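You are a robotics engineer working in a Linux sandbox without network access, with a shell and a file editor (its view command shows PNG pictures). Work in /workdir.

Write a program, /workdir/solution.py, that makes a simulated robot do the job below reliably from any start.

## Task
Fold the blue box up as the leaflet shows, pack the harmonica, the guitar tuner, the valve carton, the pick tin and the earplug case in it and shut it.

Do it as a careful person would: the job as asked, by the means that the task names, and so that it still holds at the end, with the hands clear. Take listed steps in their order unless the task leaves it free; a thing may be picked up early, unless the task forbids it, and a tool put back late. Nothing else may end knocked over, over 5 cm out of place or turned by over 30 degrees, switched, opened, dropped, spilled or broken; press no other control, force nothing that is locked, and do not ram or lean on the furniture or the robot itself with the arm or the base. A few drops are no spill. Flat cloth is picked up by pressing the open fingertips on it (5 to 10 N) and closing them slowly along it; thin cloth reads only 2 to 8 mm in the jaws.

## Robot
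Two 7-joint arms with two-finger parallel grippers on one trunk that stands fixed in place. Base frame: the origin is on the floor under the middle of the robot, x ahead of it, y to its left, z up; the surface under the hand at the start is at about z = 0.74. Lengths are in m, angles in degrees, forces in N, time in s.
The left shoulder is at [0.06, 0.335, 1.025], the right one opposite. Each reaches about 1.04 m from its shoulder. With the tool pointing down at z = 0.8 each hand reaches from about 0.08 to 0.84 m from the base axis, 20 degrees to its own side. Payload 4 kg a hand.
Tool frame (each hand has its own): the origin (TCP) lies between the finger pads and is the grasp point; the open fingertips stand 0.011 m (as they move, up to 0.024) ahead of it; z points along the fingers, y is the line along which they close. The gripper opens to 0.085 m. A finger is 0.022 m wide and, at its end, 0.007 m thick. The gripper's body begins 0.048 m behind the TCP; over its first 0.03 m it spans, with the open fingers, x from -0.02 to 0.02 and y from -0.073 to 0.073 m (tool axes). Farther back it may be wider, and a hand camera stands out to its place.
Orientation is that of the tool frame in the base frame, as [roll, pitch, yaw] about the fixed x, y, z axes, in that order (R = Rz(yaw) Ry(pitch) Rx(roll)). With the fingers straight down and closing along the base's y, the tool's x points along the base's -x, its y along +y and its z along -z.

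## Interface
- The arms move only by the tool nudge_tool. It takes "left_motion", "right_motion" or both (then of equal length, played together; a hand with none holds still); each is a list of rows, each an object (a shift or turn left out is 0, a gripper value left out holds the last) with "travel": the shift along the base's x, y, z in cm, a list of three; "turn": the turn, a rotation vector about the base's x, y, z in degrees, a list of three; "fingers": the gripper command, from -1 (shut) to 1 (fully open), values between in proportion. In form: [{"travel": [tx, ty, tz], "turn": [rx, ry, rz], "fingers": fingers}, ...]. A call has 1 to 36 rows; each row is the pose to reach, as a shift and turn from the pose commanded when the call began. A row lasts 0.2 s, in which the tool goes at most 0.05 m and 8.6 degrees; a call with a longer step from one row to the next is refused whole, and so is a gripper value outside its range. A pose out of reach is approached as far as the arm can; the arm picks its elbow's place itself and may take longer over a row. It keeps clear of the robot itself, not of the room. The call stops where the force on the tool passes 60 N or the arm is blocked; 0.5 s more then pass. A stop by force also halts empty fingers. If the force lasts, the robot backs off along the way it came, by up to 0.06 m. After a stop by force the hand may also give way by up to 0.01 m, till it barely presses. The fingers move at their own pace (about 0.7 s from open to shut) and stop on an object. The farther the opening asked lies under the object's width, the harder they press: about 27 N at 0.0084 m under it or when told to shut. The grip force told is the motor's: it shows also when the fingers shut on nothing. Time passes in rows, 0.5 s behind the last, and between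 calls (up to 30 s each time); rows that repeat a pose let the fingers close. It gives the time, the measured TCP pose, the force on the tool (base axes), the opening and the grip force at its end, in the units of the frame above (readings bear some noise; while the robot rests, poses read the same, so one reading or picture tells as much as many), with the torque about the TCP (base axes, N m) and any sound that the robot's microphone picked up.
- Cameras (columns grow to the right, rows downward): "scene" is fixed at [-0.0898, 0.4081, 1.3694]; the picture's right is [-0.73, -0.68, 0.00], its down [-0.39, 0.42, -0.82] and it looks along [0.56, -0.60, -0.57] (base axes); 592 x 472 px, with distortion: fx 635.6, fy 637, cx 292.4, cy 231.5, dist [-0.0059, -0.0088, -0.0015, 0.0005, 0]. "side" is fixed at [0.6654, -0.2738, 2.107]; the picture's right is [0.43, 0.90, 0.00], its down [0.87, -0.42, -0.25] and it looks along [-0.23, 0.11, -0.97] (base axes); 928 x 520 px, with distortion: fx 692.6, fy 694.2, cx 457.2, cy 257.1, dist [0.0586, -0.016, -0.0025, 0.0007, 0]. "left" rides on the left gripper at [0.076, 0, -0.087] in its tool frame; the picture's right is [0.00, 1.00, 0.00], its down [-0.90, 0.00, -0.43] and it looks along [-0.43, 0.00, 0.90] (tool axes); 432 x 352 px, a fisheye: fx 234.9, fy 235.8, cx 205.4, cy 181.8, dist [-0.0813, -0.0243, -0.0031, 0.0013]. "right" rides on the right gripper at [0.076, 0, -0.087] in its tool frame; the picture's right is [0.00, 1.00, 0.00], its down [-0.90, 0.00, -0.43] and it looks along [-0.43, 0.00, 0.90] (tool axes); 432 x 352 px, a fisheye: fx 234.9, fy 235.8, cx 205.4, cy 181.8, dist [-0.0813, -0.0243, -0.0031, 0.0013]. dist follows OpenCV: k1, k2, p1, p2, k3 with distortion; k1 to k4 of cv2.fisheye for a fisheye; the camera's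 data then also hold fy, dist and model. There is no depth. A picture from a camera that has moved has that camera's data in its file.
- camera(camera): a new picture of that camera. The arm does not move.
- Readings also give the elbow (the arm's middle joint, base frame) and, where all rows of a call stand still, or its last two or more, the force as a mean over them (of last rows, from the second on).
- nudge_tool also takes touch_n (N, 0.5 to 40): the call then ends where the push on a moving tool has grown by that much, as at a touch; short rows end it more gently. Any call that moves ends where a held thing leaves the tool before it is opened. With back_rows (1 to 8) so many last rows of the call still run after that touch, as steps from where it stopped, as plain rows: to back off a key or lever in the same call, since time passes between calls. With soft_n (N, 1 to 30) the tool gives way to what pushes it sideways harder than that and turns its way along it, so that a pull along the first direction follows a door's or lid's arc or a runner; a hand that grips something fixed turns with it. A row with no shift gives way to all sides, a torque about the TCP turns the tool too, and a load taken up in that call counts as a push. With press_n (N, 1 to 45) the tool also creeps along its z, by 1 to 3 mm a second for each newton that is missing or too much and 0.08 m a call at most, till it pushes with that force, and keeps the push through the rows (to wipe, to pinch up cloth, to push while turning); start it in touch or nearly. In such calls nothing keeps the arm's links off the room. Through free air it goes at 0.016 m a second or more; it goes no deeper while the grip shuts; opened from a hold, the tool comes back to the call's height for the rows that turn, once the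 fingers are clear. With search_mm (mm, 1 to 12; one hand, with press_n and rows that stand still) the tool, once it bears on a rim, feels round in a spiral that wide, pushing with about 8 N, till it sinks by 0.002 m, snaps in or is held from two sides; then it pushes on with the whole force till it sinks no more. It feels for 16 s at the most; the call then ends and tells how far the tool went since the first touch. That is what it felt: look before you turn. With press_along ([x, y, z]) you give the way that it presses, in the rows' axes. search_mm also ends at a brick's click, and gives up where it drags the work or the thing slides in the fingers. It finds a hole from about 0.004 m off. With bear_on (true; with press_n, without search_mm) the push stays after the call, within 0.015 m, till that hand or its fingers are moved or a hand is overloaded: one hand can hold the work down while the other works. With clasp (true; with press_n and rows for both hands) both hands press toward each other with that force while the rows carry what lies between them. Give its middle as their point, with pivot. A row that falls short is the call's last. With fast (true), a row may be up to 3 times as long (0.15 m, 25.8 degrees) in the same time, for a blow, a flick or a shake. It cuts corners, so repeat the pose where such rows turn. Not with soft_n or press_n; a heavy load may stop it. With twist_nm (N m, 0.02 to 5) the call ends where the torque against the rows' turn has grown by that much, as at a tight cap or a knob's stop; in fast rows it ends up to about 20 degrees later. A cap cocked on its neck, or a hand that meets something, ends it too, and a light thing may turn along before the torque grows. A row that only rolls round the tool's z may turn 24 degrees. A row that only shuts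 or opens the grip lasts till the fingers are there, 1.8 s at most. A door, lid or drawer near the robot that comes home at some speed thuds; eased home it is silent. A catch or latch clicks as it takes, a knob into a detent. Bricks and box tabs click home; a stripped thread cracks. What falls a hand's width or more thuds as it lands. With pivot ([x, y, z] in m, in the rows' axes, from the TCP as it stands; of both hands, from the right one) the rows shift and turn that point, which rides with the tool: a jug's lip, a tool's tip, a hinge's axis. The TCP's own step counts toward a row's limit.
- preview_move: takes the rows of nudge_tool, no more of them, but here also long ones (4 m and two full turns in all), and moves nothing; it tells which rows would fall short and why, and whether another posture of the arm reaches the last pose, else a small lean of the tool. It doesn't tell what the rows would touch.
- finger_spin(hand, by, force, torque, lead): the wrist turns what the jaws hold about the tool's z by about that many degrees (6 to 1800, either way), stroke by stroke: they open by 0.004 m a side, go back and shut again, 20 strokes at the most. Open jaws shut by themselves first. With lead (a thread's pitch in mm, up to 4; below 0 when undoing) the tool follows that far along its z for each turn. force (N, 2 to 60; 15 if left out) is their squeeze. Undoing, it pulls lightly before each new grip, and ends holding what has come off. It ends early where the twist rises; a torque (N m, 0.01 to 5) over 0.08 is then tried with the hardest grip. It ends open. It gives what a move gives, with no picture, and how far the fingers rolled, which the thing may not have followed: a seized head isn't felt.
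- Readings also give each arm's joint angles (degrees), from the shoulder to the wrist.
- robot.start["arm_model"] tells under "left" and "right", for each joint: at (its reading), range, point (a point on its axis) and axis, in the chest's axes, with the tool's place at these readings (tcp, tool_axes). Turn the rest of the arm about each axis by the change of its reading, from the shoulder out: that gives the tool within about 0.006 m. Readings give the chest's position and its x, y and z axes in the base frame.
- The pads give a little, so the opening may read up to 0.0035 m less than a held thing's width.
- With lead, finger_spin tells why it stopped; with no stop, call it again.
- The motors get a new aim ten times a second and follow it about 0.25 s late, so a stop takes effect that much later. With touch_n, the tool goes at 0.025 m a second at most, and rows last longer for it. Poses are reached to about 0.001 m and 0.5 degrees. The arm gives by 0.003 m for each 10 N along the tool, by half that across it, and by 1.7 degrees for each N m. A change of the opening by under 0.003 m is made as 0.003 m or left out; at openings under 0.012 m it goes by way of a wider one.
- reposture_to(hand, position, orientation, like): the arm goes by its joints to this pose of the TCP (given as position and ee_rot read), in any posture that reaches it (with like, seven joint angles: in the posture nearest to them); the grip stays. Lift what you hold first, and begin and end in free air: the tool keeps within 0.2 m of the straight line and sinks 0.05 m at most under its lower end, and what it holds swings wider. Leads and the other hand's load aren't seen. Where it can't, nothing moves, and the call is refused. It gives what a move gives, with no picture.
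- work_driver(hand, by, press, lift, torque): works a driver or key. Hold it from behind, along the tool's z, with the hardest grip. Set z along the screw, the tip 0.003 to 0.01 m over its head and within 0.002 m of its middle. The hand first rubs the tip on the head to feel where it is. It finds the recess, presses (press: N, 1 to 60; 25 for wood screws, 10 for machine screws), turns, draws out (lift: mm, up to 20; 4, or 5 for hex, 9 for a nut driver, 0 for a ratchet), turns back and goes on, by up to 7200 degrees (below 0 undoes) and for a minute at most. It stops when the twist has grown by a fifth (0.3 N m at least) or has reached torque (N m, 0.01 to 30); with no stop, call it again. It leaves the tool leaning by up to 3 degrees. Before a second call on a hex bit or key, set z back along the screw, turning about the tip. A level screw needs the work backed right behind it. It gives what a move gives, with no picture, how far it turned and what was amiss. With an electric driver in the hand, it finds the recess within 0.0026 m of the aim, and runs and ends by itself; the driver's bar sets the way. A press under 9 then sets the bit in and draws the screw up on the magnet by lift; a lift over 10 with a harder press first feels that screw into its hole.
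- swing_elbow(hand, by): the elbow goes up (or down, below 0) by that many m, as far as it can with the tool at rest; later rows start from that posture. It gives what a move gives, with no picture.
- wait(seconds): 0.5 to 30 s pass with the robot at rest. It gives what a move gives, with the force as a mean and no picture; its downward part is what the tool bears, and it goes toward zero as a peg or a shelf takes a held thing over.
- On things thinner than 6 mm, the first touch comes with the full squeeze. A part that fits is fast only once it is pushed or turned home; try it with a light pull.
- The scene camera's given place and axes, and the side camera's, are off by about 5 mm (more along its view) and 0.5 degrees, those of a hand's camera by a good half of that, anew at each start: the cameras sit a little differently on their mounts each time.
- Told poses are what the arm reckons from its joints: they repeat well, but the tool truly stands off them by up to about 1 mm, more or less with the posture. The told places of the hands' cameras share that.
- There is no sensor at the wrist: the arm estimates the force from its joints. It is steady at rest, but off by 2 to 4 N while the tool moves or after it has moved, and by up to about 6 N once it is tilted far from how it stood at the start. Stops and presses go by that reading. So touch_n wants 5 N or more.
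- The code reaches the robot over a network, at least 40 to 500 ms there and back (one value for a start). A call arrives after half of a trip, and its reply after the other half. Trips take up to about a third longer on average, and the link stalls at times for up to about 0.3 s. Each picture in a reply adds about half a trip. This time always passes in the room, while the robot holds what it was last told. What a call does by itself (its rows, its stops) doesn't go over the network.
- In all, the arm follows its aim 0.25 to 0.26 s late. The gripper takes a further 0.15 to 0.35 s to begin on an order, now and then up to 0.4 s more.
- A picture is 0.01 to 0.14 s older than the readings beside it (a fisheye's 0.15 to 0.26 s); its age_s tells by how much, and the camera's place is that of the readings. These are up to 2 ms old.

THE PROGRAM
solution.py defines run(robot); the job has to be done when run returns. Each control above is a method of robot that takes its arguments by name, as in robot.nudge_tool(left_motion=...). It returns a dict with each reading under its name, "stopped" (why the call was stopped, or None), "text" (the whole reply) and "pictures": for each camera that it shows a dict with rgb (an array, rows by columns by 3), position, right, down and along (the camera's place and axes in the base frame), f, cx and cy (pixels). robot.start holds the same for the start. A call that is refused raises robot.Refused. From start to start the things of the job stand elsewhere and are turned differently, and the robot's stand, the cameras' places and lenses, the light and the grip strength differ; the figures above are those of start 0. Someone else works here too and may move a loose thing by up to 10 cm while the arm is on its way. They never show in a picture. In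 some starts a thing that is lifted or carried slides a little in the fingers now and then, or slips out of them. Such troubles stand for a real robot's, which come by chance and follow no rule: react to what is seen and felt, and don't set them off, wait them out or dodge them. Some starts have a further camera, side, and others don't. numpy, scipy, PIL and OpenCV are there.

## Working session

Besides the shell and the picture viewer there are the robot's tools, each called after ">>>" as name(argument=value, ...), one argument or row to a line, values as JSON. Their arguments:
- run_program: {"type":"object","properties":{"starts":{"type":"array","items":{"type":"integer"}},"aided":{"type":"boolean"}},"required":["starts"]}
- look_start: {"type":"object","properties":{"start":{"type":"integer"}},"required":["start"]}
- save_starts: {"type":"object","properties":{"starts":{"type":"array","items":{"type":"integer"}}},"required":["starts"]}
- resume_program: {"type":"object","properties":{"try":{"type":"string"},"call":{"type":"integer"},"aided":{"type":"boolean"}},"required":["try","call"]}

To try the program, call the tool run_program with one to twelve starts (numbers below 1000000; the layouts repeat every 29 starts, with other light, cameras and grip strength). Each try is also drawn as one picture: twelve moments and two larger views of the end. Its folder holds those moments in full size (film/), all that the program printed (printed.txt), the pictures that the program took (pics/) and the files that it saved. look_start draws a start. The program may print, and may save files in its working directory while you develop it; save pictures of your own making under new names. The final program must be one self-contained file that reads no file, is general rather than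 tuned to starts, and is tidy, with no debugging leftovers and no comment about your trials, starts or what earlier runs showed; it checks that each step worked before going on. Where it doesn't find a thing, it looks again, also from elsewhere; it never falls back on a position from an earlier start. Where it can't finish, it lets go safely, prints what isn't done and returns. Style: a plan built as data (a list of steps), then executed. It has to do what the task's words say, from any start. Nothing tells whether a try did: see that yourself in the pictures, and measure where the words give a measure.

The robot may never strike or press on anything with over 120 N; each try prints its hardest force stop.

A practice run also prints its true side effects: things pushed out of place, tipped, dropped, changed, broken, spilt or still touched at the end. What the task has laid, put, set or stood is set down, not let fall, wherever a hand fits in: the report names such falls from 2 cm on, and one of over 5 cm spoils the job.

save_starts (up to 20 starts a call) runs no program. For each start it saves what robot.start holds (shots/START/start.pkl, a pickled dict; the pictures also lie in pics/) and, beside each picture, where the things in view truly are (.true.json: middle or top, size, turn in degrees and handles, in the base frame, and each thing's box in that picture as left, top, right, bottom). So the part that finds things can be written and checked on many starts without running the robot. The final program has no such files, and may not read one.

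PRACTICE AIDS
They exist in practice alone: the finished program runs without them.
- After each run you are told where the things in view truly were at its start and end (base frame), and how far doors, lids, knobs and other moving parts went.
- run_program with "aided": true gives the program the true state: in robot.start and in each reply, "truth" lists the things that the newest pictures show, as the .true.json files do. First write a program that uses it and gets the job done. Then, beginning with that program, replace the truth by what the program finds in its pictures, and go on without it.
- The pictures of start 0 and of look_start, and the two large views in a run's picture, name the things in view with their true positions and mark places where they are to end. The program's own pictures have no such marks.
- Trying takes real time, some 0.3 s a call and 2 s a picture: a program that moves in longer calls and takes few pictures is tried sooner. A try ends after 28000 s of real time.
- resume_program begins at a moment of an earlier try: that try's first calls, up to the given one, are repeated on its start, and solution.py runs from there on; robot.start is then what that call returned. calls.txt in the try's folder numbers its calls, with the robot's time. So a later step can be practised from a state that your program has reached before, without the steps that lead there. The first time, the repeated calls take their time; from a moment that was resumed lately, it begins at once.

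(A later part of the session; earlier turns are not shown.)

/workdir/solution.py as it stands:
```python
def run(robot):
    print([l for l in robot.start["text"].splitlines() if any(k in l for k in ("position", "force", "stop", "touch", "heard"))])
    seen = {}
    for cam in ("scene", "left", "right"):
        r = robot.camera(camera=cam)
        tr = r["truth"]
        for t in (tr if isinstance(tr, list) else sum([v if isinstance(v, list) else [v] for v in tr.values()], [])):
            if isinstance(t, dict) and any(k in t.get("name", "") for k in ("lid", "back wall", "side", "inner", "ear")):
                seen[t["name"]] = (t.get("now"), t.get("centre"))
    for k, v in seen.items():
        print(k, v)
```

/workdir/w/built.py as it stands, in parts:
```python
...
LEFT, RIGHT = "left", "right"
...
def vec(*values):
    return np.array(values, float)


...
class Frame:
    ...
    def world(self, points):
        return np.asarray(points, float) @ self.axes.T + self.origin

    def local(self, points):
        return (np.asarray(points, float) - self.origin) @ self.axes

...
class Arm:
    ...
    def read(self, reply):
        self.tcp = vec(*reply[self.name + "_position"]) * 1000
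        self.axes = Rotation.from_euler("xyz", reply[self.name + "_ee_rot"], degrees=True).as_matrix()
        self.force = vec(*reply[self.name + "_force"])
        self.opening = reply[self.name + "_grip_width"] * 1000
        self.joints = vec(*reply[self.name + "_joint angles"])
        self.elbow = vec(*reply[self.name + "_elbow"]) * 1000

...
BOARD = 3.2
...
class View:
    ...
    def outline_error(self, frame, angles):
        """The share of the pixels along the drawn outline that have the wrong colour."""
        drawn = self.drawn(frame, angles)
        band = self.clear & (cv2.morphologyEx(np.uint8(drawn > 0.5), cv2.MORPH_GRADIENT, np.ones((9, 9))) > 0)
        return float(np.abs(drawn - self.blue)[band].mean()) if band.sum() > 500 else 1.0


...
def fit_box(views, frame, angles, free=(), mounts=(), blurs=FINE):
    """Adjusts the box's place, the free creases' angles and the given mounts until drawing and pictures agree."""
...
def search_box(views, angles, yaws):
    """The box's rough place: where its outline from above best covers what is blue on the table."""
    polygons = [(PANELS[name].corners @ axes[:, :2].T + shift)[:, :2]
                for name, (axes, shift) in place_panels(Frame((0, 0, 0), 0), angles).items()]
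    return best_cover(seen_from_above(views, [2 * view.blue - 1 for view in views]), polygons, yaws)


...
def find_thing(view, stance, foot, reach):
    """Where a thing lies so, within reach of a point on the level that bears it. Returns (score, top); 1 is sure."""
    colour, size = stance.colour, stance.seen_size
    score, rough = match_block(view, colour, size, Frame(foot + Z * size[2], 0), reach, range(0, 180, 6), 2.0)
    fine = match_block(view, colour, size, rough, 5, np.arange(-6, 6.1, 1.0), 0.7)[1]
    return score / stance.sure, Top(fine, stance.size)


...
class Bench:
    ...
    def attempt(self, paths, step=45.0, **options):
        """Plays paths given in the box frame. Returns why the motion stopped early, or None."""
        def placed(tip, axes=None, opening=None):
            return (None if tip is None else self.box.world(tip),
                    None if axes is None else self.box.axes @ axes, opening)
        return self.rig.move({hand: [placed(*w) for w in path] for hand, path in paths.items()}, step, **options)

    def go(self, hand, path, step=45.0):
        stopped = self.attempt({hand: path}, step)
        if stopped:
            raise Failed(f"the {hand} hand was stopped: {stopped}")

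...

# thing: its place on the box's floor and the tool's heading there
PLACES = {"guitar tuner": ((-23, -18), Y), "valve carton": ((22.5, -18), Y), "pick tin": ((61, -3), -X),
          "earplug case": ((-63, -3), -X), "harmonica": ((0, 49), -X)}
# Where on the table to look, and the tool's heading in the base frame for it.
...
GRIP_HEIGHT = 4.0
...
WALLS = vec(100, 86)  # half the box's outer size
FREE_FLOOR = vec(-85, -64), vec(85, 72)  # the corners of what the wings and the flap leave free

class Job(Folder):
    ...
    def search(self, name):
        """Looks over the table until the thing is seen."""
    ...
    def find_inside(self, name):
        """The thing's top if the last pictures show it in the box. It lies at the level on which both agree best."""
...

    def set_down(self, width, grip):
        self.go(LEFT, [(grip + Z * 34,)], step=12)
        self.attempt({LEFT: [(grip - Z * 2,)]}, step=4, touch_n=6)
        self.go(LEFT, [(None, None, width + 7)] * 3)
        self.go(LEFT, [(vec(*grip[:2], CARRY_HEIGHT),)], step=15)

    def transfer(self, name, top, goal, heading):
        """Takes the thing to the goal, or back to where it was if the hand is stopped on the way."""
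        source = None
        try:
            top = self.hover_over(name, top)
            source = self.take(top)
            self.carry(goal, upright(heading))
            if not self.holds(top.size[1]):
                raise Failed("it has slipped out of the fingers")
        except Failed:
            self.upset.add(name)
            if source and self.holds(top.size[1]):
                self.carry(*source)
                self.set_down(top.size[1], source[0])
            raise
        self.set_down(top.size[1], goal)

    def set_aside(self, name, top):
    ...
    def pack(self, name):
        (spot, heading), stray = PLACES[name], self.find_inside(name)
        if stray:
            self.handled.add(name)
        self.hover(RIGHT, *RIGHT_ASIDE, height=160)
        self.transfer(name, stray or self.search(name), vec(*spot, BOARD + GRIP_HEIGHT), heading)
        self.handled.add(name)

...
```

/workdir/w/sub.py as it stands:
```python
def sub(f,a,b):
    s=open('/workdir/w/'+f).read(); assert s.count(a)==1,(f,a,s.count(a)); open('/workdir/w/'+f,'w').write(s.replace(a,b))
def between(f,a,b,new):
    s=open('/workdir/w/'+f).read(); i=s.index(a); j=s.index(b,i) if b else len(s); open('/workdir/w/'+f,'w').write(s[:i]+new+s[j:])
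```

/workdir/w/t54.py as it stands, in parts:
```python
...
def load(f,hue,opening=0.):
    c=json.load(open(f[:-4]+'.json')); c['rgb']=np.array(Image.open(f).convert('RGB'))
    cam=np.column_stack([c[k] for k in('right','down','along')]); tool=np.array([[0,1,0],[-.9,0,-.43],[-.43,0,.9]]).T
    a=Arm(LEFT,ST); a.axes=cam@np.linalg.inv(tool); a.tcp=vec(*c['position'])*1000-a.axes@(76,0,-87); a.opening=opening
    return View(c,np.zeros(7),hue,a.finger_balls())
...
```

```bash
cd /workdir && cp w/sol_099.py solution.py && cat w/m2_vision.py
```

```text
# ---------------------------------------------------------------------------- the box as a model

TABLE = 740.0
BOARD = 3.2


class Panel:
    """One panel of the blank. Its outline and crease are given as they lie in the flat blank."""

    def __init__(self, parent, hinge, out, corners):
        self.parent, self.hinge, self.out = parent, vec(*hinge, BOARD / 2), vec(*out, 0)
        self.corners = vec(*corners)
        ends = np.roll(self.corners, -1, axis=0)
        self.outline = np.vstack([np.linspace(a, b, int(np.linalg.norm(b - a) // 14) + 1, endpoint=False)
                                  for a, b in zip(self.corners, ends)])

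    def on_crease(self, points):
        return np.abs((points - self.hinge[:2]) @ self.out[:2]) < (0.01 if self.parent else 0)

    def holds(self, points):
        """Which of the flat points lie within the outline, which is convex."""
        sides = np.roll(self.corners, -1, axis=0) - self.corners
        offsets = points[:, None] - self.corners
        turns = sides[:, 0] * offsets[..., 1] - sides[:, 1] * offsets[..., 0]
        return (turns > 0).all(axis=1) | (turns < 0).all(axis=1)


def mirrored(half):
    return list(half) + [(-x, y) for x, y in half[::-1]]


def blank_panels():
    panels = {
        "floor": Panel(None, (0, 0), (0, 0), mirrored([(96.6, -81.6), (96.6, 81.6)])),
        "front wall": Panel("floor", (0, -81.6), (0, -1), mirrored([(98.2, -81.6), (98.2, -134.6)])),
        "wall top": Panel("front wall", (0, -134.6), (0, -1), mirrored([(93, -134.6), (93, -141.4)])),
        "inner wall": Panel("wall top", (0, -141.4), (0, -1), mirrored([(92.5, -141.4), (90, -192.8)])),
        "back wall": Panel("floor", (0, 81.6), (0, 1), mirrored([(96, 81.6), (96, 134.8)])),
        "lid": Panel("back wall", (0, 134.8), (0, 1), mirrored([(92, 134.8), (92, 288)])),
        "flap": Panel("lid", (0, 288), (0, 1), mirrored([(87, 288), (75, 332.5)]))}
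    for name, sx in (("near", 1), ("far", -1)):
        def at(*corners):
            return [(sx * x, y) for x, y in corners]
        side = name + " side"
        panels[side] = Panel("floor", (sx * 96.6, 0), (sx, 0), at(
            (96.6, -78.2), (149.6, -78.2), (149.6, 78.2), (96.6, 78.2)))
        for end, sy in (("front", -1), ("back", 1)):
            ear = [(x, sy * y) for x, y in ((99.8, 78.2), (148, 78.2), (148, 119), (138.5, 137), (99.8, 137))]
            panels[f"{name} {end} ear"] = Panel(side, (0, sy * 78.2), (0, sy), at(*ear))
        panels[name + " wing"] = Panel("lid", (sx * 92, 0), (sx, 0), at(
            (92, 141), (101, 145), (113, 155), (125, 170), (137, 190), (137, 263), (92, 279)))
    return panels


PANELS = blank_panels()
SLOTS = vec(*[[(sx * x, y, BOARD) for x, y in ((35, -77), (71.5, -77), (71.5, -72.4), (35, -72.4))] for sx in (1, -1)])


def cut_edges(name):
    """Which stretches of a panel's outline are cut, and show brown, and not creased."""
    starts = PANELS[name].outline
    ends = np.roll(starts, -1, axis=0)
    creases = [panel for other, panel in PANELS.items() if name in (other, panel.parent)]
    return ~np.any([panel.on_crease(starts) & panel.on_crease(ends) for panel in creases], axis=0)


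CUT = {name: cut_edges(name) for name in PANELS}


def place_panels(frame, angles):
    """Each panel's rotation and shift from the flat blank into the base frame."""
    places = {}
    for name, panel in PANELS.items():
        axes, shift = places.get(panel.parent, (frame.axes, frame.origin))
        if angles.get(name):
            fold = turn(np.cross(panel.out, Z), angles[name])
            axes, shift = axes @ fold, shift + axes @ (panel.hinge - fold @ panel.hinge)
        places[name] = axes, shift
    return places


# ---------------------------------------------------------------------------- seeing

MOUNT_DOUBT = vec(3, 3, 3, 0.3, 0.3, 0.3, 0.5)
WOOD_HUE = (0.16, -0.36)  # log(red / green) and log(blue / green) of the table top, without a colour cast


def ramp(values, zero, one):
    return np.clip((values - zero) / (one - zero), 0, 1).astype(np.float32)


class View:
    """A hand camera's picture.

    The mount holds what the camera's told place is off by (shift, turn), and how far blur moves edges.
    It and the table's hue are shared by all pictures of one camera.
    The blockers are balls (x, y, z, radius) that cover the robot's own arms.
    """

    def __init__(self, picture, mount, wood_hue, blockers):
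        self.rgb = np.asarray(picture["rgb"], np.float32)
        self.lens = {key: picture[key] for key in ("f", "fy", "cx", "cy", "dist")}
        self.told = vec(*picture["position"]) * 1000, np.column_stack([picture[k] for k in ("right", "down", "along")])
        self.mount, self.wood_hue = mount, wood_hue
        reds, blues = self.rgb[..., 0], self.rgb[..., 2]
        self.blue = np.clip(((blues - reds) / (blues + reds + 12) - 0.03) / 0.36 + 0.5, 0, 1)
        self.clear = self.unblocked(blockers)
        self.logs = np.log(self.rgb + 8)

    def hue(self):
        """How much redder and how much bluer each pixel is than the table."""
        return [np.float32(self.logs[..., k] - self.logs[..., 1] - wood) for k, wood in zip((0, 2), self.wood_hue)]

    def near_hue(self, redness, blueness, spread):
        hue = self.hue()
        return ramp(np.hypot(hue[0] - redness, hue[1] - blueness), 1.3 * spread, 0.7 * spread)

    def wood(self):
        return self.near_hue(0, 0, 0.15) * ramp(self.rgb[..., 0], 85, 115)

    def ground(self):
        """Where the picture shows table or card, in shade and glare too."""
        reds = self.rgb[..., 0]
        return np.max([self.near_hue(0, 0, 0.17) * ramp(reds, 25, 45), ramp(reds, 215, 240), self.blue], axis=0)

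    def glare(self):
        white = cv2.morphologyEx(np.float32(self.rgb.min(axis=2) > 210), cv2.MORPH_OPEN, np.ones((7, 7)))
        return cv2.dilate(white, np.ones((9, 9)))

    def place(self):
        position, axes = self.told
        return position + axes @ self.mount[:3], axes @ from_rotvec(self.mount[3:6])

    def spread(self, angle):
        return angle * np.polyval(list(self.lens["dist"])[::-1] + [1.0], angle ** 2)

    def project(self, points):
        position, axes = self.place()
        local = (points - position) @ axes
        off = np.maximum(np.hypot(local[..., 0], local[..., 1]), 1e-9)
        scale = self.spread(np.minimum(np.arctan2(off, local[..., 2]), 1.3)) / off
        lens = self.lens
        return local[..., :2] * scale[..., None] * (lens["f"], lens["fy"]) + (lens["cx"], lens["cy"])

    def unblocked(self, blockers):
        lens, (position, axes) = self.lens, self.place()
        rows, columns = np.indices(self.blue.shape)
        flat = np.dstack([(columns - lens["cx"]) / lens["f"], (rows - lens["cy"]) / lens["fy"]])
        off = np.maximum(np.linalg.norm(flat, axis=2), 1e-9)
        angle = np.interp(off, self.spread(np.linspace(0, 1.3, 99)), np.linspace(0, 1.3, 99))
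        rays = np.dstack([flat * (np.sin(angle) / off)[..., None], np.cos(angle)]) @ axes.T
        clear = (angle < 1.08) & (rows > 1) & (columns > 1) & (rows < rows.max() - 1) & (columns < columns.max() - 1)
        for ball in blockers:
            toward_ball = ball[:3] - position
            clear &= rays @ toward_ball < np.sqrt(max(toward_ball @ toward_ball - ball[3] ** 2, 1.0))
        return clear

    def without(self, solids):
        """The same picture, with these convex solids out of sight. Each is given by its corners."""
        view, hidden = copy.copy(self), np.zeros(self.clear.shape, np.uint8)
        for corners in solids:
            cv2.fillConvexPoly(hidden, cv2.convexHull(np.rint(self.project(corners)).astype(np.int32)), 1)
        view.clear = self.clear & (hidden == 0)
        return view

    def sample(self, image, points):
        """The image's values at points of the room, and whether each point is in sight."""
        pixels = self.project(points).astype(np.float32)
        return (cv2.remap(image, pixels, None, cv2.INTER_LINEAR),
                cv2.remap(self.clear.astype(np.uint8), pixels, None, cv2.INTER_NEAREST) > 0)

    def rims(self, frame, angles):
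        """The stretches of each panel's cut edges that this camera sees."""
        eye, places, seen = self.place()[0], place_panels(frame, angles), {}
        for name, (axes, shift) in places.items():
            starts = PANELS[name].outline
            ends = np.roll(starts, -1, axis=0)
            middles, outward = (starts + ends) / 2, (ends - starts) @ [[0, -1], [1, 0]]
            outward *= np.sign(np.sum(outward * (middles - starts.mean(axis=0)), axis=1))[:, None]
            facing = np.sum(outward * (((eye - shift) @ axes)[:2] - middles), axis=1) > 0
            rolled_in = name.endswith("front ear") and angles.get("wall top", 0) > 60
            index = np.flatnonzero(CUT[name] & facing & (not rolled_in))
            points = np.column_stack([middles[index], np.full(len(index), BOARD / 2)]) @ axes.T + shift
            for other, (other_axes, other_shift) in places.items():
                if other != name and len(index):
                    near, far = (eye - other_shift) @ other_axes, (points - other_shift) @ other_axes
                    face = BOARD if near[2] > BOARD / 2 else 0.0
                    with np.errstate(all="ignore"):
                        part = (face - near[2]) / (far[:, 2] - near[2])
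                        crossings = (near + part[:, None] * (far - near))[:, :2]
                        hidden = (part > 0) & (part < 1) & PANELS[other].holds(crossings)
                    index, points = index[~hidden], points[~hidden]
            seen[name] = index
        return seen

    def drawn(self, frame, angles, rims=None, fine=3):
        """How blue each pixel would be if the box stood so."""
        rims = self.rims(frame, angles) if rims is None else rims
        canvas, eye, brown = np.zeros(np.multiply(self.blue.shape, fine), np.uint8), self.place()[0], []

        def pixels(points):
            return np.rint(((self.project(points) + 0.5) * fine - 0.5) * 16).astype(np.int32)
        for name, (axes, shift) in place_panels(frame, angles).items():
            flat = PANELS[name].outline @ axes[:, :2].T + shift
            faces = pixels(np.stack([flat, flat + axes[:, 2] * BOARD]))
            ends = np.roll(faces, -1, axis=1)
            edges = np.stack([faces[0], ends[0], ends[1], faces[1]], axis=1)
            for polygon in [faces[int((eye - shift) @ axes[:, 2] > BOARD / 2)], *edges[~CUT[name]]]:
                cv2.fillPoly(canvas, [polygon], 255, shift=4)
            brown += list(edges[rims[name]])
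        if angles.get("front wall", 0) < 20:
            brown += list(pixels(frame.world(SLOTS)))
        for polygon in brown:
            cv2.fillPoly(canvas, [polygon], 0, shift=4)
        share = cv2.resize(canvas, self.blue.shape[::-1], interpolation=cv2.INTER_AREA).astype(np.float32) / 255
        share = cv2.GaussianBlur(share, (0, 0), 0.9)
        return share / (share + np.float32(np.exp(self.mount[6])) * (1 - share))

    def misfit(self, frame, angles):
        return float(np.sum(np.square(self.drawn(frame, angles) - self.blue)[self.clear]))

    def outline_error(self, frame, angles):
        """The share of the pixels along the drawn outline that have the wrong colour."""
        drawn = self.drawn(frame, angles)
        band = self.clear & (cv2.morphologyEx(np.uint8(drawn > 0.5), cv2.MORPH_GRADIENT, np.ones((9, 9))) > 0)
        return float(np.abs(drawn - self.blue)[band].mean()) if band.sum() > 500 else 1.0


FINE = (4, 2, 1, 0.5, 0.5)  # blurs in pixels, for one round of a fit each
COARSE = (16, 12, 12, 8, 8, *FINE)


def fit_box(views, frame, angles, free=(), mounts=(), blurs=FINE):
    """Adjusts the box's place, the free creases' angles and the given mounts until drawing and pictures agree."""
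    angles = dict(angles)
    steps = np.concatenate([vec(0.6, 0.6, 0.25), np.full(len(free), 1.0)] + [MOUNT_DOUBT / 3] * len(mounts))
    doubts = np.concatenate([vec(50, 50, 20), np.full(len(free), 5.0)] + [MOUNT_DOUBT] * len(mounts))
    values = np.concatenate([vec(*frame.origin[:2], frame.yaw), [angles.get(name, 0.0) for name in free], *mounts])
    expected = np.where(np.arange(len(values)) < 3 + len(free), values, 0.0)

    def adopt(values):
        angles.update(zip(free, values[3:].tolist()))
        for k, mount in enumerate(mounts):
            mount[:] = values[3 + len(free) + 7 * k:][:7]
        return Frame((values[0], values[1], TABLE), values[2])

    for blur in blurs:
        normal, pull = np.diag(doubts ** -2), (expected - values) / doubts ** 2
        for view in views:
            rims = view.rims(adopt(values), angles)
            mask = view.clear.astype(np.float32)

            def gap(values):
                return cv2.GaussianBlur((view.drawn(adopt(values), angles, rims) - view.blue) * mask, (0, 0), blur)
            middle = gap(values)
            weight = (mask * 0.05 / (1 + np.square(middle / 0.3)) ** 2).ravel()
            slopes = np.zeros((len(values), middle.size), np.float32)
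            for k, step in enumerate(np.diag(steps)):
                if k < 3 + len(free) or mounts[(k - 3 - len(free)) // 7] is view.mount:
                    slopes[k] = (gap(values + step) - gap(values - step)).ravel() / (2 * steps[k])
            normal += (slopes * weight) @ slopes.T
            pull -= slopes @ (weight * middle.ravel())
        values = values + np.linalg.solve(normal, pull)
    return adopt(values), angles


def scan_creases(views, frame, guesses, watched):
    """The angles that suit the pictures best, found by swinging the watched creases from each first guess.

    Two creases are also swung together.
    """
    def misfit(angles):
        return sum(view.misfit(frame, angles) for view in views)
    if len(watched) == 2:
        pairs = [{**guesses[-1], **dict(zip(watched, (a, b)))} for a in range(0, 97, 12) for b in range(0, 97, 12)]
        guesses = guesses + [min(pairs, key=misfit)]
    results = []
    for angles in guesses:
        for name, (_, most) in list(watched.items())[::-1]:
            angles = min([angles] + [{**angles, name: float(a)} for a in range(0, max(most, 96) + 1, 8)], key=misfit)
        results.append(angles)
    return min(results, key=misfit)


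CELL = 4.0
GRID = np.dstack(np.meshgrid(np.arange(40, 1000, CELL), np.arange(-800, 600, CELL), [TABLE], indexing="ij"))


def seen_from_above(views, images):
    """The mean of the views' images for each cell of the grid, and 0 where none sees it."""
    samples = [view.sample(image, GRID) for view, image in zip(views, images)]
    return np.float32(sum(value * seen for value, seen in samples) / np.maximum(sum(seen for _, seen in samples), 1))


def best_cover(image, polygons, yaws):
    """The frame in which the polygons best cover what is positive on the grid, with a negative margin around them.

    The side from a polygon's last corner to its first has no margin.
    """
    best, reach = (-np.inf, None), 95
    for yaw in yaws:
        shape = np.zeros((2 * reach + 1, 2 * reach + 1), np.float32)
        to_cells = turn(Z, yaw)[1::-1, :2].T / CELL
        corners = [np.rint(polygon @ to_cells + reach).astype(np.int32) for polygon in polygons]
        cv2.polylines(shape, corners, False, -1.0, 13)
        for polygon in corners:
            cv2.fillPoly(shape, [polygon], 1.0)
        scores = cv2.filter2D(image, -1, shape, borderType=cv2.BORDER_CONSTANT)
        cell = np.unravel_index(np.argmax(scores), scores.shape)
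        if scores[cell] > best[0]:
            best = scores[cell], Frame(GRID[cell], yaw)
    return best[1]


def search_box(views, angles, yaws):
    """The box's rough place: where its outline from above best covers what is blue on the table."""
    polygons = [(PANELS[name].corners @ axes[:, :2].T + shift)[:, :2]
                for name, (axes, shift) in place_panels(Frame((0, 0, 0), 0), angles).items()]
    return best_cover(seen_from_above(views, [2 * view.blue - 1 for view in views]), polygons, yaws)


def near_blank(frame, cells):
    """The cells of the grid that lie on the flat blank or within so many cells of it."""
    flat = frame.local(GRID).reshape(-1, 3)[:, :2]
    blank = np.any([panel.holds(flat) for panel in PANELS.values()], axis=0).reshape(GRID.shape[:2])
    return cv2.dilate(np.uint8(blank), np.ones((2 * cells + 1, 2 * cells + 1))) > 0


def wood_hue(views, frame):
    """The table's hue around the blank, in one camera's pictures."""
    ring = near_blank(frame, 7) & ~near_blank(frame, 3)
    logs = np.vstack([value[ring & seen] for value, seen in (view.sample(view.logs, GRID) for view in views)])
    return np.median(logs[:, ::2] - logs[:, 1:2], axis=0)


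def map_table(views, frame):
    """For each cell of the grid, how far it is from being bare table (0 to 1). The flat blank counts as bare."""
    bare = (seen_from_above(views, [view.wood() for view in views]) > 0.4) | near_blank(frame, 3)
    return cv2.GaussianBlur(cv2.morphologyEx(np.float32(~bare), cv2.MORPH_OPEN, np.ones((5, 5))), (0, 0), 1.0)


LEAFLET = vec(193, 210, 265)  # its depth, half its width and its height
LEAFLET_LEAN = 27.0


def find_leaflet(obstacles):
    """The frame at the middle of the leaflet's foot, with x pointing behind it."""
    foot = vec((40, 1), (0, 1), (0, -1), (40, -1)) * (1, LEAFLET[1])
    return best_cover(obstacles - 0.5, [foot], range(-36, 37, 2))


def leaflet_gap(leaflet, points):
    """How far the points lie from the leaflet, which leans back on its stand."""
    x, y, z = leaflet.local(points).T
    before = z * sin(LEAFLET_LEAN) - x * cos(LEAFLET_LEAN)
    outside = np.maximum(before, x - LEAFLET[0]), abs(y) - LEAFLET[1], z - LEAFLET[2]
    return np.linalg.norm(np.maximum(outside, 0), axis=0)


def table_end(obstacles, frame):
    """The y at which the bare table ends on the robot's right, where the wall stands."""
    row, column = np.rint((frame.world(Y * 200) - GRID[0, 0])[:2] / CELL).astype(int)
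    covered = obstacles[row - 25:row + 26, :column].mean(axis=0) > 0.6
    return GRID[0, np.flatnonzero(covered).max(initial=0), 1]


def best_place(obstacles, zones, strain, present):
    """The place for the box that best keeps its zones (x0, x1, y0, y1, weight) on bare table and the strain low.

    The present place is kept if it is nearly as good. Returns (cost, place).
    """
    spots = [np.dstack(np.meshgrid(np.arange(x0, x1 + 1, 6), np.arange(y0, y1 + 1, 6), [0])).reshape(-1, 3)
             for x0, x1, y0, y1, _ in zones]
    points, weights = np.vstack(spots), np.repeat([zone[4] for zone in zones], list(map(len, spots)))

    def cost(frame):
        cells = np.rint((frame.world(points) - GRID[0, 0])[:, :2] / CELL).astype(int)
        rows, columns = np.clip(cells, 0, np.subtract(obstacles.shape, 1)).T
        return obstacles[rows, columns] @ weights + strain(frame)
    best = min((Frame((x, y, TABLE), yaw) for x in range(320, 620, 15) for y in range(-360, 0, 15)
                for yaw in range(168, 205, 6)), key=cost)
    best = min((best.moved((x, y), yaw) for x in range(-12, 13, 4) for y in range(-12, 13, 4)
                for yaw in (-3, 0, 3)), key=cost)
    return cost(best), present if cost(present) < cost(best) + 0.8 else best


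def barest_spot(obstacles, middle, halves):
    """The point of that part of the table which lies farthest from any obstacle. Returns (how far, point)."""
    room = cv2.distanceTransform(np.uint8(obstacles < 0.5), cv2.DIST_L2, 5) * CELL
    room *= (abs(GRID[..., :2] - middle) <= halves).all(axis=2)
    return room.max(), GRID[np.unravel_index(np.argmax(room), room.shape)]
```

```bash
cd /workdir && python - <<'E'
import ast,re,collections
src=open('solution.py').read(); t=ast.parse(src)
names=[n.name for n in ast.walk(t) if isinstance(n,(ast.FunctionDef,ast.ClassDef))]
for n in t.body:
    if isinstance(n,ast.Assign):
        for tg in n.targets: names+= [x.id for x in ast.walk(tg) if isinstance(x,ast.Name)]
print('unused:',[n for n in set(names) if len(re.findall(r'\b'+n+r'\b',src))<2])
print([l for l in src.splitlines() if re.search(r'\b(open\(|truth|pickle|trial|start \d|debug|TODO|import )',l)])
print([l.strip() for l in src.splitlines() if 'print(' in l])
E
```

```text
unused: ['run']
['import copy', 'import cv2', 'import numpy as np', 'from scipy.spatial.transform import Rotation']
['print(f"{step.what}: {\'; \'.join(troubles + [str(failure)])}")', 'print(f"{step.what}: {\'; \'.join(troubles + faults)}")', 'print("Not done:", ", ".join(step.what for step in PLAN[number:]))', 'print("The box is folded, packed and shut.")']
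```

```bash
cd /workdir && cat > solution.py <<'E'
def run(robot):
    out = []
    for k in range(14):
        r = robot.nudge_tool(right_motion=[{"travel": [0, 0, -0.15]}] * 2)
        out.append((round(r["right_position"][2] * 1000 - 764, 1), r["right_force"][2]))
        if r["stopped"] or r["right_force"][2] > 40 or out[-1][0] < 58:
            break
    print(out)
E
```

```text
(no output)
```

>>> resume_program(
  try="099_start267",
  call=532,
  aided=true,
)

```text
start 267: the program ran to its end; ended at 1358 s after 12 calls; force stops 0; side effects: spares box lid is still touched; picture: runs/101_start267/film.png
truly, at the start (base frame, m): blue box middle [0.417, -0.084, 0.741], turned -177.0 degrees; harmonica middle [0.444, 0.328, 0.749], turned -118.0 degrees; blue box inside top [0.417, -0.086, 0.743], turned -177.0 degrees; guitar tuner middle [0.537, 0.329, 0.748], turned 120.0 degrees; valve carton middle [0.466, 0.191, 0.752], turned -62.0 degrees; pick tin middle [0.55, 0.139, 0.749], turned 91.0 degrees; earplug case middle [0.689, 0.13, 0.749], turned -82.0 degrees; blue box left side middle [0.54, -0.079, 0.741], turned to 0.0 degrees (shut 90.0, open 0.0); blue box front wall middle [0.412, 0.024, 0.741], turned to -0.0 degrees (shut 90.0, open 0.0); blue box left front ear middle [0.535, 0.029, 0.741], turned to -0.0 degrees (shut 90.0, open 0.0); blue box wall top middle [0.41, 0.054, 0.741], turned to -0.0 degrees (shut 90.0, open 0.0); blue box back wall middle [0.422, -0.193, 0.741], turned to -0.0 degrees (shut 90.0, open 0.0); blue box inner wall middle [0.409, 0.083, 0.741], turned to -0.0 degrees (shut 90.0, open 0.0); blue box left back ear middle [0.545, -0.186, 0.741], turned to 0.0 degrees (shut 90.0, open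 0.0); blue box right side middle [0.294, -0.09, 0.741], turned to -0.0 degrees (shut 90.0, open 0.0); blue box right front ear middle [0.289, 0.017, 0.741], turned to -0.0 degrees (shut 90.0, open 0.0)
truly, at the end (base frame, m): blue box middle [0.474, -0.078, 0.741], turned -177.0 degrees; blue box lid middle [0.474, -0.085, 0.793], turned to 93.5 degrees (shut 90.0, open 0.0); blue box wall top middle [0.469, 0.0, 0.794], turned to 91.8 degrees (shut 90.0, open 0.0); blue box front wall middle [0.469, 0.003, 0.768], turned to 89.5 degrees (shut 90.0, open 0.0); blue box inner wall middle [0.469, -0.003, 0.768], turned to 88.7 degrees (shut 90.0, open 0.0); blue box lid flap middle [0.469, -0.008, 0.769], turned to 84.9 degrees (shut 90.0, open 0.0); blue box right lid wing middle [0.397, -0.087, 0.779], turned to 138.1 degrees (shut 90.0, open 0.0); blue box back wall middle [0.479, -0.161, 0.768], turned to 87.8 degrees (shut 90.0, open 0.0); blue box left lid wing middle [0.562, -0.077, 0.772], turned to 99.4 degrees (shut 90.0, open 0.0); blue box right side middle [0.377, -0.084, 0.768], turned to 89.6 degrees (shut 90.0, open 0.0); blue box right back ear middle [0.411, -0.161, 0.768], turned to 89.5 degrees (shut 90.0, open 0.0); blue box left side middle [0.57, -0.073, 0.768], turned to 89.6 degrees (shut 90.0, open 0.0); box leaflet middle [0.765, -0.193, 0.873], turned -94.0 degrees
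truly, parts that move: blue box left side turns from 90 (shut) to 0 (open) degrees: 0 at the start, 0 to 89.6 on the way, 89.6 at the end; blue box front wall turns from 90 (shut) to 0 (open) degrees: -0 at the start, -0 to 89.5 on the way, 89.5 at the end; blue box left front ear turns from 90 (shut) to 0 (open) degrees: -0 at the start, -0 to -0 on the way, -0 at the end; blue box wall top turns from 90 (shut) to 0 (open) degrees: -0 at the start, -0 to 92.2 on the way, 91.8 at the end; blue box back wall turns from 90 (shut) to 0 (open) degrees: -0 at the start, -0 to 88 on the way, 87.8 at the end; blue box inner wall turns from 90 (shut) to 0 (open) degrees: -0 at the start, -0 to 88.7 on the way, 88.7 at the end; blue box left back ear turns from 90 (shut) to 0 (open) degrees: 0 at the start, 0 to 0 on the way, 0 at the end; blue box right side turns from 90 (shut) to 0 (open) degrees: -0 at the start, -0 to 89.6 on the way, 89.6 at the end
[(70.6, 6.8), (70.2, 8.7), (69.9, 10.4), (69.7, 12.5), (69.3, 16.3), (68.9, 18.0), (68.8, 19.7), (68.3, 21.5), (67.7, 23.2), (67.0, 24.7), (66.0, 26.3), (54.1, 5.9)]
```

```bash
cd /workdir && cp w/sol_099.py solution.py
```

```text
(no output)
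```

```bash
cd /workdir/w && cat > t60.py <<'E'
from t54 import *
import sys
def one(r):
    R=f'/workdir/runs/{r}/'
    fs=sorted(f for f in glob.glob(R+'pics/*_right.png') if not os.path.basename(f).startswith('000'))
    f=fs[-4] if r.endswith('267') else fs[-2]
    v=load(f,vec(*WOOD_HUE)); 
    ang={**HELD_BY_ROLL,'near back ear':89.5,'far back ear':89.5,'back wall':40.,'near wing':98.,'far wing':98.,'flap':50.,'lid':0.}
    box=search_box([v],ang,range(170,200,3)); box,a=fit_box([v],box,ang,['back wall','lid','flap','near wing','far wing'],blurs=COARSE)
    s=f"{r} err{v.outline_error(box,a):.2f}"
    for n in ('pick tin','valve carton','guitar tuner','earplug case'):
        sc,t=find_thing(v,THINGS[n][0],box.world(vec(*PLACES[n][0],BOARD)),20); s+=f" {n[:3]} {box.local(t.origin)[0]:.1f}({sc:.1f})"
    return s
if __name__=='__main__':
    from multiprocessing import Pool
    rs=sorted(os.path.basename(d) for d in glob.glob('/workdir/runs/099_*')+glob.glob('/workdir/runs/093_*'))
    with Pool(2) as p: print('\n'.join(p.map(one,rs)))
E
time python t60.py
```

```text
093_start249 err0.38 pic 70.5(0.0) val 30.6(0.0) gui -21.0(0.0) ear -73.3(0.0)
093_start250 err0.39 pic 63.3(0.0) val 15.6(0.0) gui -31.0(0.0) ear -80.3(0.0)
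093_start251 err0.38 pic 77.8(0.0) val 10.6(0.0) gui -24.6(0.0) ear -71.6(0.0)
093_start252 err0.39 pic 72.4(0.0) val 7.2(0.0) gui -10.1(0.0) ear -76.7(0.0)
093_start253 err0.39 pic 73.2(0.0) val 30.3(0.0) gui -32.6(0.0) ear -82.8(0.0)
093_start254 err0.38 pic 56.2(0.0) val 15.9(0.0) gui -16.3(0.0) ear -76.2(0.0)
093_start255 err0.39 pic 71.5(0.0) val 17.1(0.0) gui -26.3(0.0) ear -74.9(0.0)
093_start257 err0.38 pic 71.6(0.0) val 18.7(0.0) gui -23.7(0.0) ear -68.9(0.0)
093_start258 err0.38 pic 73.5(0.0) val 17.5(0.0) gui -18.4(0.0) ear -62.4(0.0)
093_start259 err0.39 pic 65.5(0.0) val 6.7(0.0) gui -31.3(0.0) ear -75.5(0.0)
093_start260 err0.39 pic 74.8(0.0) val 14.8(0.0) gui -28.8(0.0) ear -78.0(0.0)
093_start372 err0.37 pic 84.8(0.0) val 28.0(0.0) gui -15.6(0.0) ear -57.6(0.0)
099_start261 err0.38 pic 70.1(0.0) val 19.4(0.0) gui -18.1(0.0) ear -76.2(0.0)
099_start262 err0.37 pic 75.0(0.0) val 10.9(0.0) gui -16.4(0.0) ear -74.4(0.0)
099_start263 err0.37 pic 57.7(0.0) val 21.3(0.0) gui -17.8(0.0) ear -58.6(0.0)
099_start264 err0.38 pic 82.4(0.0) val 19.2(0.0) gui -37.9(0.0) ear -76.8(0.0)
099_start265 err0.38 pic 71.8(0.0) val 17.8(0.0) gui -21.1(0.0) ear -79.7(0.0)
099_start266 err0.38 pic 74.0(0.0) val 21.3(0.0) gui -13.1(0.0) ear -83.8(0.0)
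099_start267 err0.38 pic 74.6(0.0) val 18.9(0.0) gui -21.5(0.0) ear -76.7(0.0)
099_start268 err0.39 pic 72.6(0.0) val 9.4(0.0) gui -29.2(0.0) ear -72.9(0.0)
099_start269 err0.40 pic 64.7(0.0) val 22.6(0.0) gui -25.7(0.0) ear -73.8(0.0)
099_start270 err0.39 pic 72.4(0.0) val 22.9(0.0) gui -17.0(0.0) ear -76.8(0.0)
099_start271 err0.38 pic 73.0(0.0) val 42.3(0.0) gui -18.8(0.0) ear -71.5(0.0)
099_start279 err0.39 pic 69.1(0.0) val 4.2(0.0) gui -24.9(0.0) ear -60.2(0.0)
real	0m29.672s
user	0m56.334s
sys	0m0.387s
```

```bash
cd /workdir/runs && ls 099_start264/pics | tail -12; ls 099_start264; python - <<'E'
import glob,os
from PIL import Image,ImageDraw
W=Image.new('RGB',(400*4,330*2))
for k,r in enumerate(['099_start263','099_start264','099_start271','093_start251','099_start262','099_start266','099_start279','093_start250']):
    fs=sorted(f for f in glob.glob(r+'/pics/*_right.png') if not os.path.basename(f).startswith('000'))
    im=Image.open(fs[-2]).convert('RGB').crop((75,45,275,210)).resize((400,330),Image.BICUBIC); ImageDraw.Draw(im).text((5,5),r+' '+fs[-2][-14:],fill='red'); W.paste(im,(400*(k%4),330*(k//4)))
W.save('/workdir/w/a.png')
E
```

```text
536_left.json
536_left.png
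539_right.json
539_right.png
548_left.json
548_left.png
550_right.json
550_right.png
571_left.json
571_left.png
573_right.json
573_right.png
calls.txt
film
film.png
pics
printed.txt
solution.py
```

View /workdir/w/a.png

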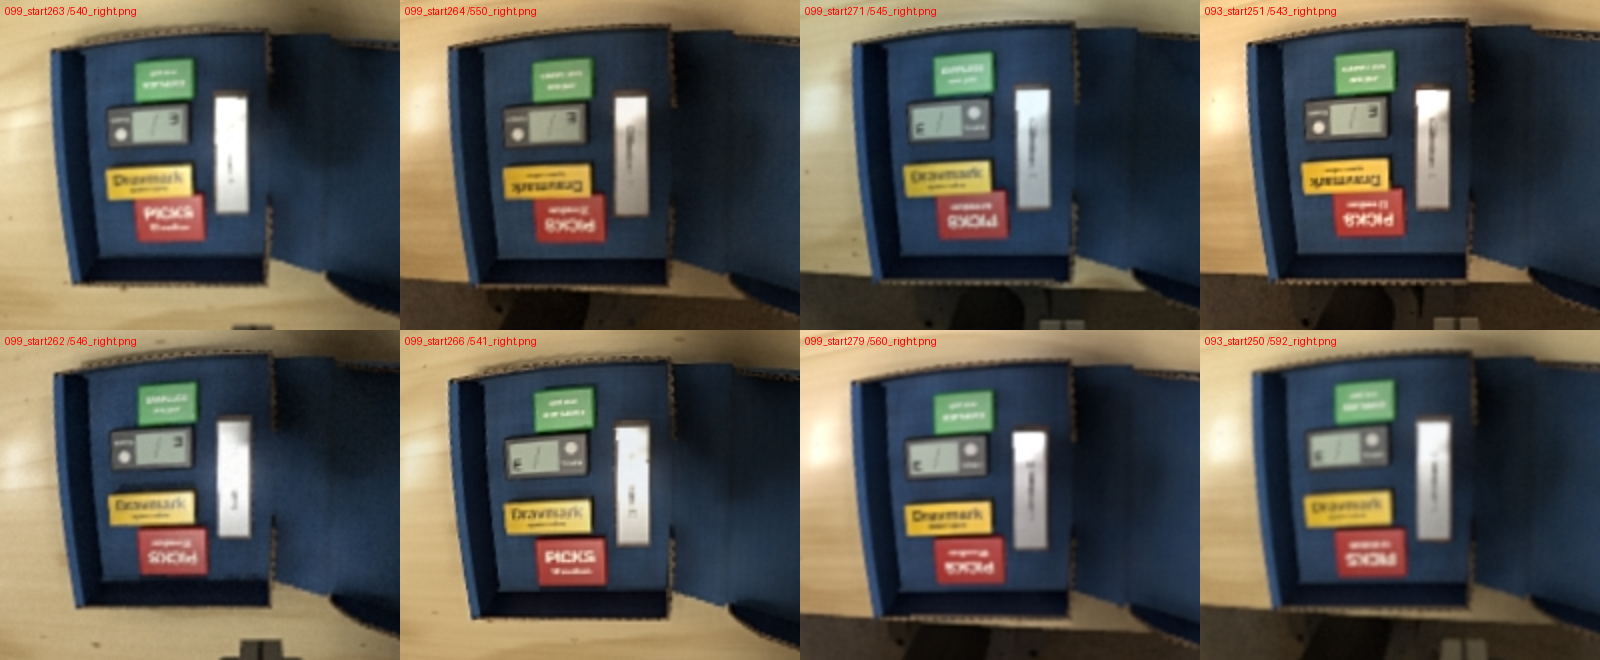

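```bash
cd /workdir/runs && for f in $(ls -d 07[4-9]_*/log.txt 08[0-2]_*/log.txt 2>/dev/null); do echo "$f $(grep -h '^## in' $f | sed 's/## in //; s/  */ /g; s/\[ /[/g' | awk '{printf "%s %s/%s; ", $1, $2, $6}')"; done | tr -d '[' | cut -c1-230 | grep gui | head -30
```

```text
077_start207/log.txt gui -24/-23; val 23/22; pic 62/61; ear -64/-63; har 0/0; gui -28/-26; val 22/22; pic 62/61; ear -63/-63; har 0/0; 
077_start209/log.txt gui -26/-24; val 20/21; pic 62/61; ear -65/-64; har 3/2; gui -30/-27; val 20/21; pic 61/61; ear -65/-64; har 3/2; 
077_start212/log.txt gui -26/-23; val 24/23; pic 61/60; ear -63/-64; har 2/1; gui -30/-25; val 22/23; pic 61/59; ear -62/-64; har 2/1; 
077_start213/log.txt gui -25/-23; val 23/23; pic 61/61; ear -61/-62; har 0/2; gui -27/-25; val 23/23; pic 62/62; ear -63/-61; har 0/2; 
077_start214/log.txt gui -24/-22; val 23/24; pic 61/60; ear -65/-64; har 1/2; gui -27/-26; val 23/23; pic 61/59; ear -64/-64; har 1/2; 
```

```bash
cd /workdir/w && python - <<'E'
from sub import sub
f='m6_pack.py'
sub(f,'''# thing: its place on the box's floor and the tool's heading there
PLACES = {"guitar tuner": ((-23, -18), Y), "valve carton": ((22.5, -18), Y), "pick tin": ((61, -3), -X),
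          "earplug case": ((-63, -3), -X), "harmonica": ((0, 49), -X)}''',
'''# thing: its place on the box's floor, the tool's heading there, and how far aside (in x) it is lowered
PLACES = {"guitar tuner": ((-23, -18), Y, 0), "valve carton": ((22.5, -18), Y, 0), "pick tin": ((54, -3), -X, 7),
          "earplug case": ((-58, -3), -X, -6), "harmonica": ((0, 49), -X, 0)}''')
sub(f,"FREE_FLOOR = vec(-85, -64), vec(85, 72)","FREE_FLOOR = vec(-82, -64), vec(82, 72)")
sub(f,'''    def set_down(self, width, grip):
        self.go(LEFT, [(grip + Z * 34,)], step=12)
        self.attempt({LEFT: [(grip - Z * 2,)]}, step=4, touch_n=6)
''','''    def set_down(self, width, grip, aside=0.0):
        """Lowers the thing clear of its neighbour, and moves it up to that just above the floor."""
        self.go(LEFT, [(grip + vec(aside, 0, 34),)], step=12)
        self.attempt({LEFT: [(grip + vec(aside, 0, 4),), (grip + Z * 3,), (grip - Z * 2,)]}, step=4, touch_n=6)
''')
sub(f,"def transfer(self, name, top, goal, heading):","def transfer(self, name, top, goal, heading, aside=0.0):")
sub(f,"        self.set_down(top.size[1], goal)\n","        self.set_down(top.size[1], goal, aside)\n")
sub(f,"(spot, heading), stray = PLACES[name], self.find_inside(name)","(spot, heading, aside), stray = PLACES[name], self.find_inside(name)")
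sub(f,"vec(*spot, BOARD + GRIP_HEIGHT), heading)","vec(*spot, BOARD + GRIP_HEIGHT), heading, aside)")
E
python -c "import dev"; awk 'length>120' built.py; diff sol_099.py built.py; cp built.py sol_102.py; cp built.py ../solution.py; python -m py_compile ../solution.py
```

```text
1357,1359c1357,1359
< # thing: its place on the box's floor and the tool's heading there
< PLACES = {"guitar tuner": ((-23, -18), Y), "valve carton": ((22.5, -18), Y), "pick tin": ((61, -3), -X),
<           "earplug case": ((-63, -3), -X), "harmonica": ((0, 49), -X)}
---
> # thing: its place on the box's floor, the tool's heading there, and how far aside (in x) it is lowered
> PLACES = {"guitar tuner": ((-23, -18), Y, 0), "valve carton": ((22.5, -18), Y, 0), "pick tin": ((54, -3), -X, 7),
>           "earplug case": ((-58, -3), -X, -6), "harmonica": ((0, 49), -X, 0)}
1368c1368
< FREE_FLOOR = vec(-85, -64), vec(85, 72)  # the corners of what the wings and the flap leave free
---
> FREE_FLOOR = vec(-82, -64), vec(82, 72)  # the corners of what the wings and the flap leave free
1532,1534c1532,1535
<     def set_down(self, width, grip):
<         self.go(LEFT, [(grip + Z * 34,)], step=12)
<         self.attempt({LEFT: [(grip - Z * 2,)]}, step=4, touch_n=6)
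---
>     def set_down(self, width, grip, aside=0.0):
>         """Lowers the thing clear of its neighbour, and moves it up to that just above the floor."""
>         self.go(LEFT, [(grip + vec(aside, 0, 34),)], step=12)
>         self.attempt({LEFT: [(grip + vec(aside, 0, 4),), (grip + Z * 3,), (grip - Z * 2,)]}, step=4, touch_n=6)
1538c1539
<     def transfer(self, name, top, goal, heading):
---
>     def transfer(self, name, top, goal, heading, aside=0.0):
1553c1554
<         self.set_down(top.size[1], goal)
---
>         self.set_down(top.size[1], goal, aside)
1582c1583
<         (spot, heading), stray = PLACES[name], self.find_inside(name)
---
>         (spot, heading, aside), stray = PLACES[name], self.find_inside(name)
1586c1587
<         self.transfer(name, stray or self.search(name), vec(*spot, BOARD + GRIP_HEIGHT), heading)
---
>         self.transfer(name, stray or self.search(name), vec(*spot, BOARD + GRIP_HEIGHT), heading, aside)
```

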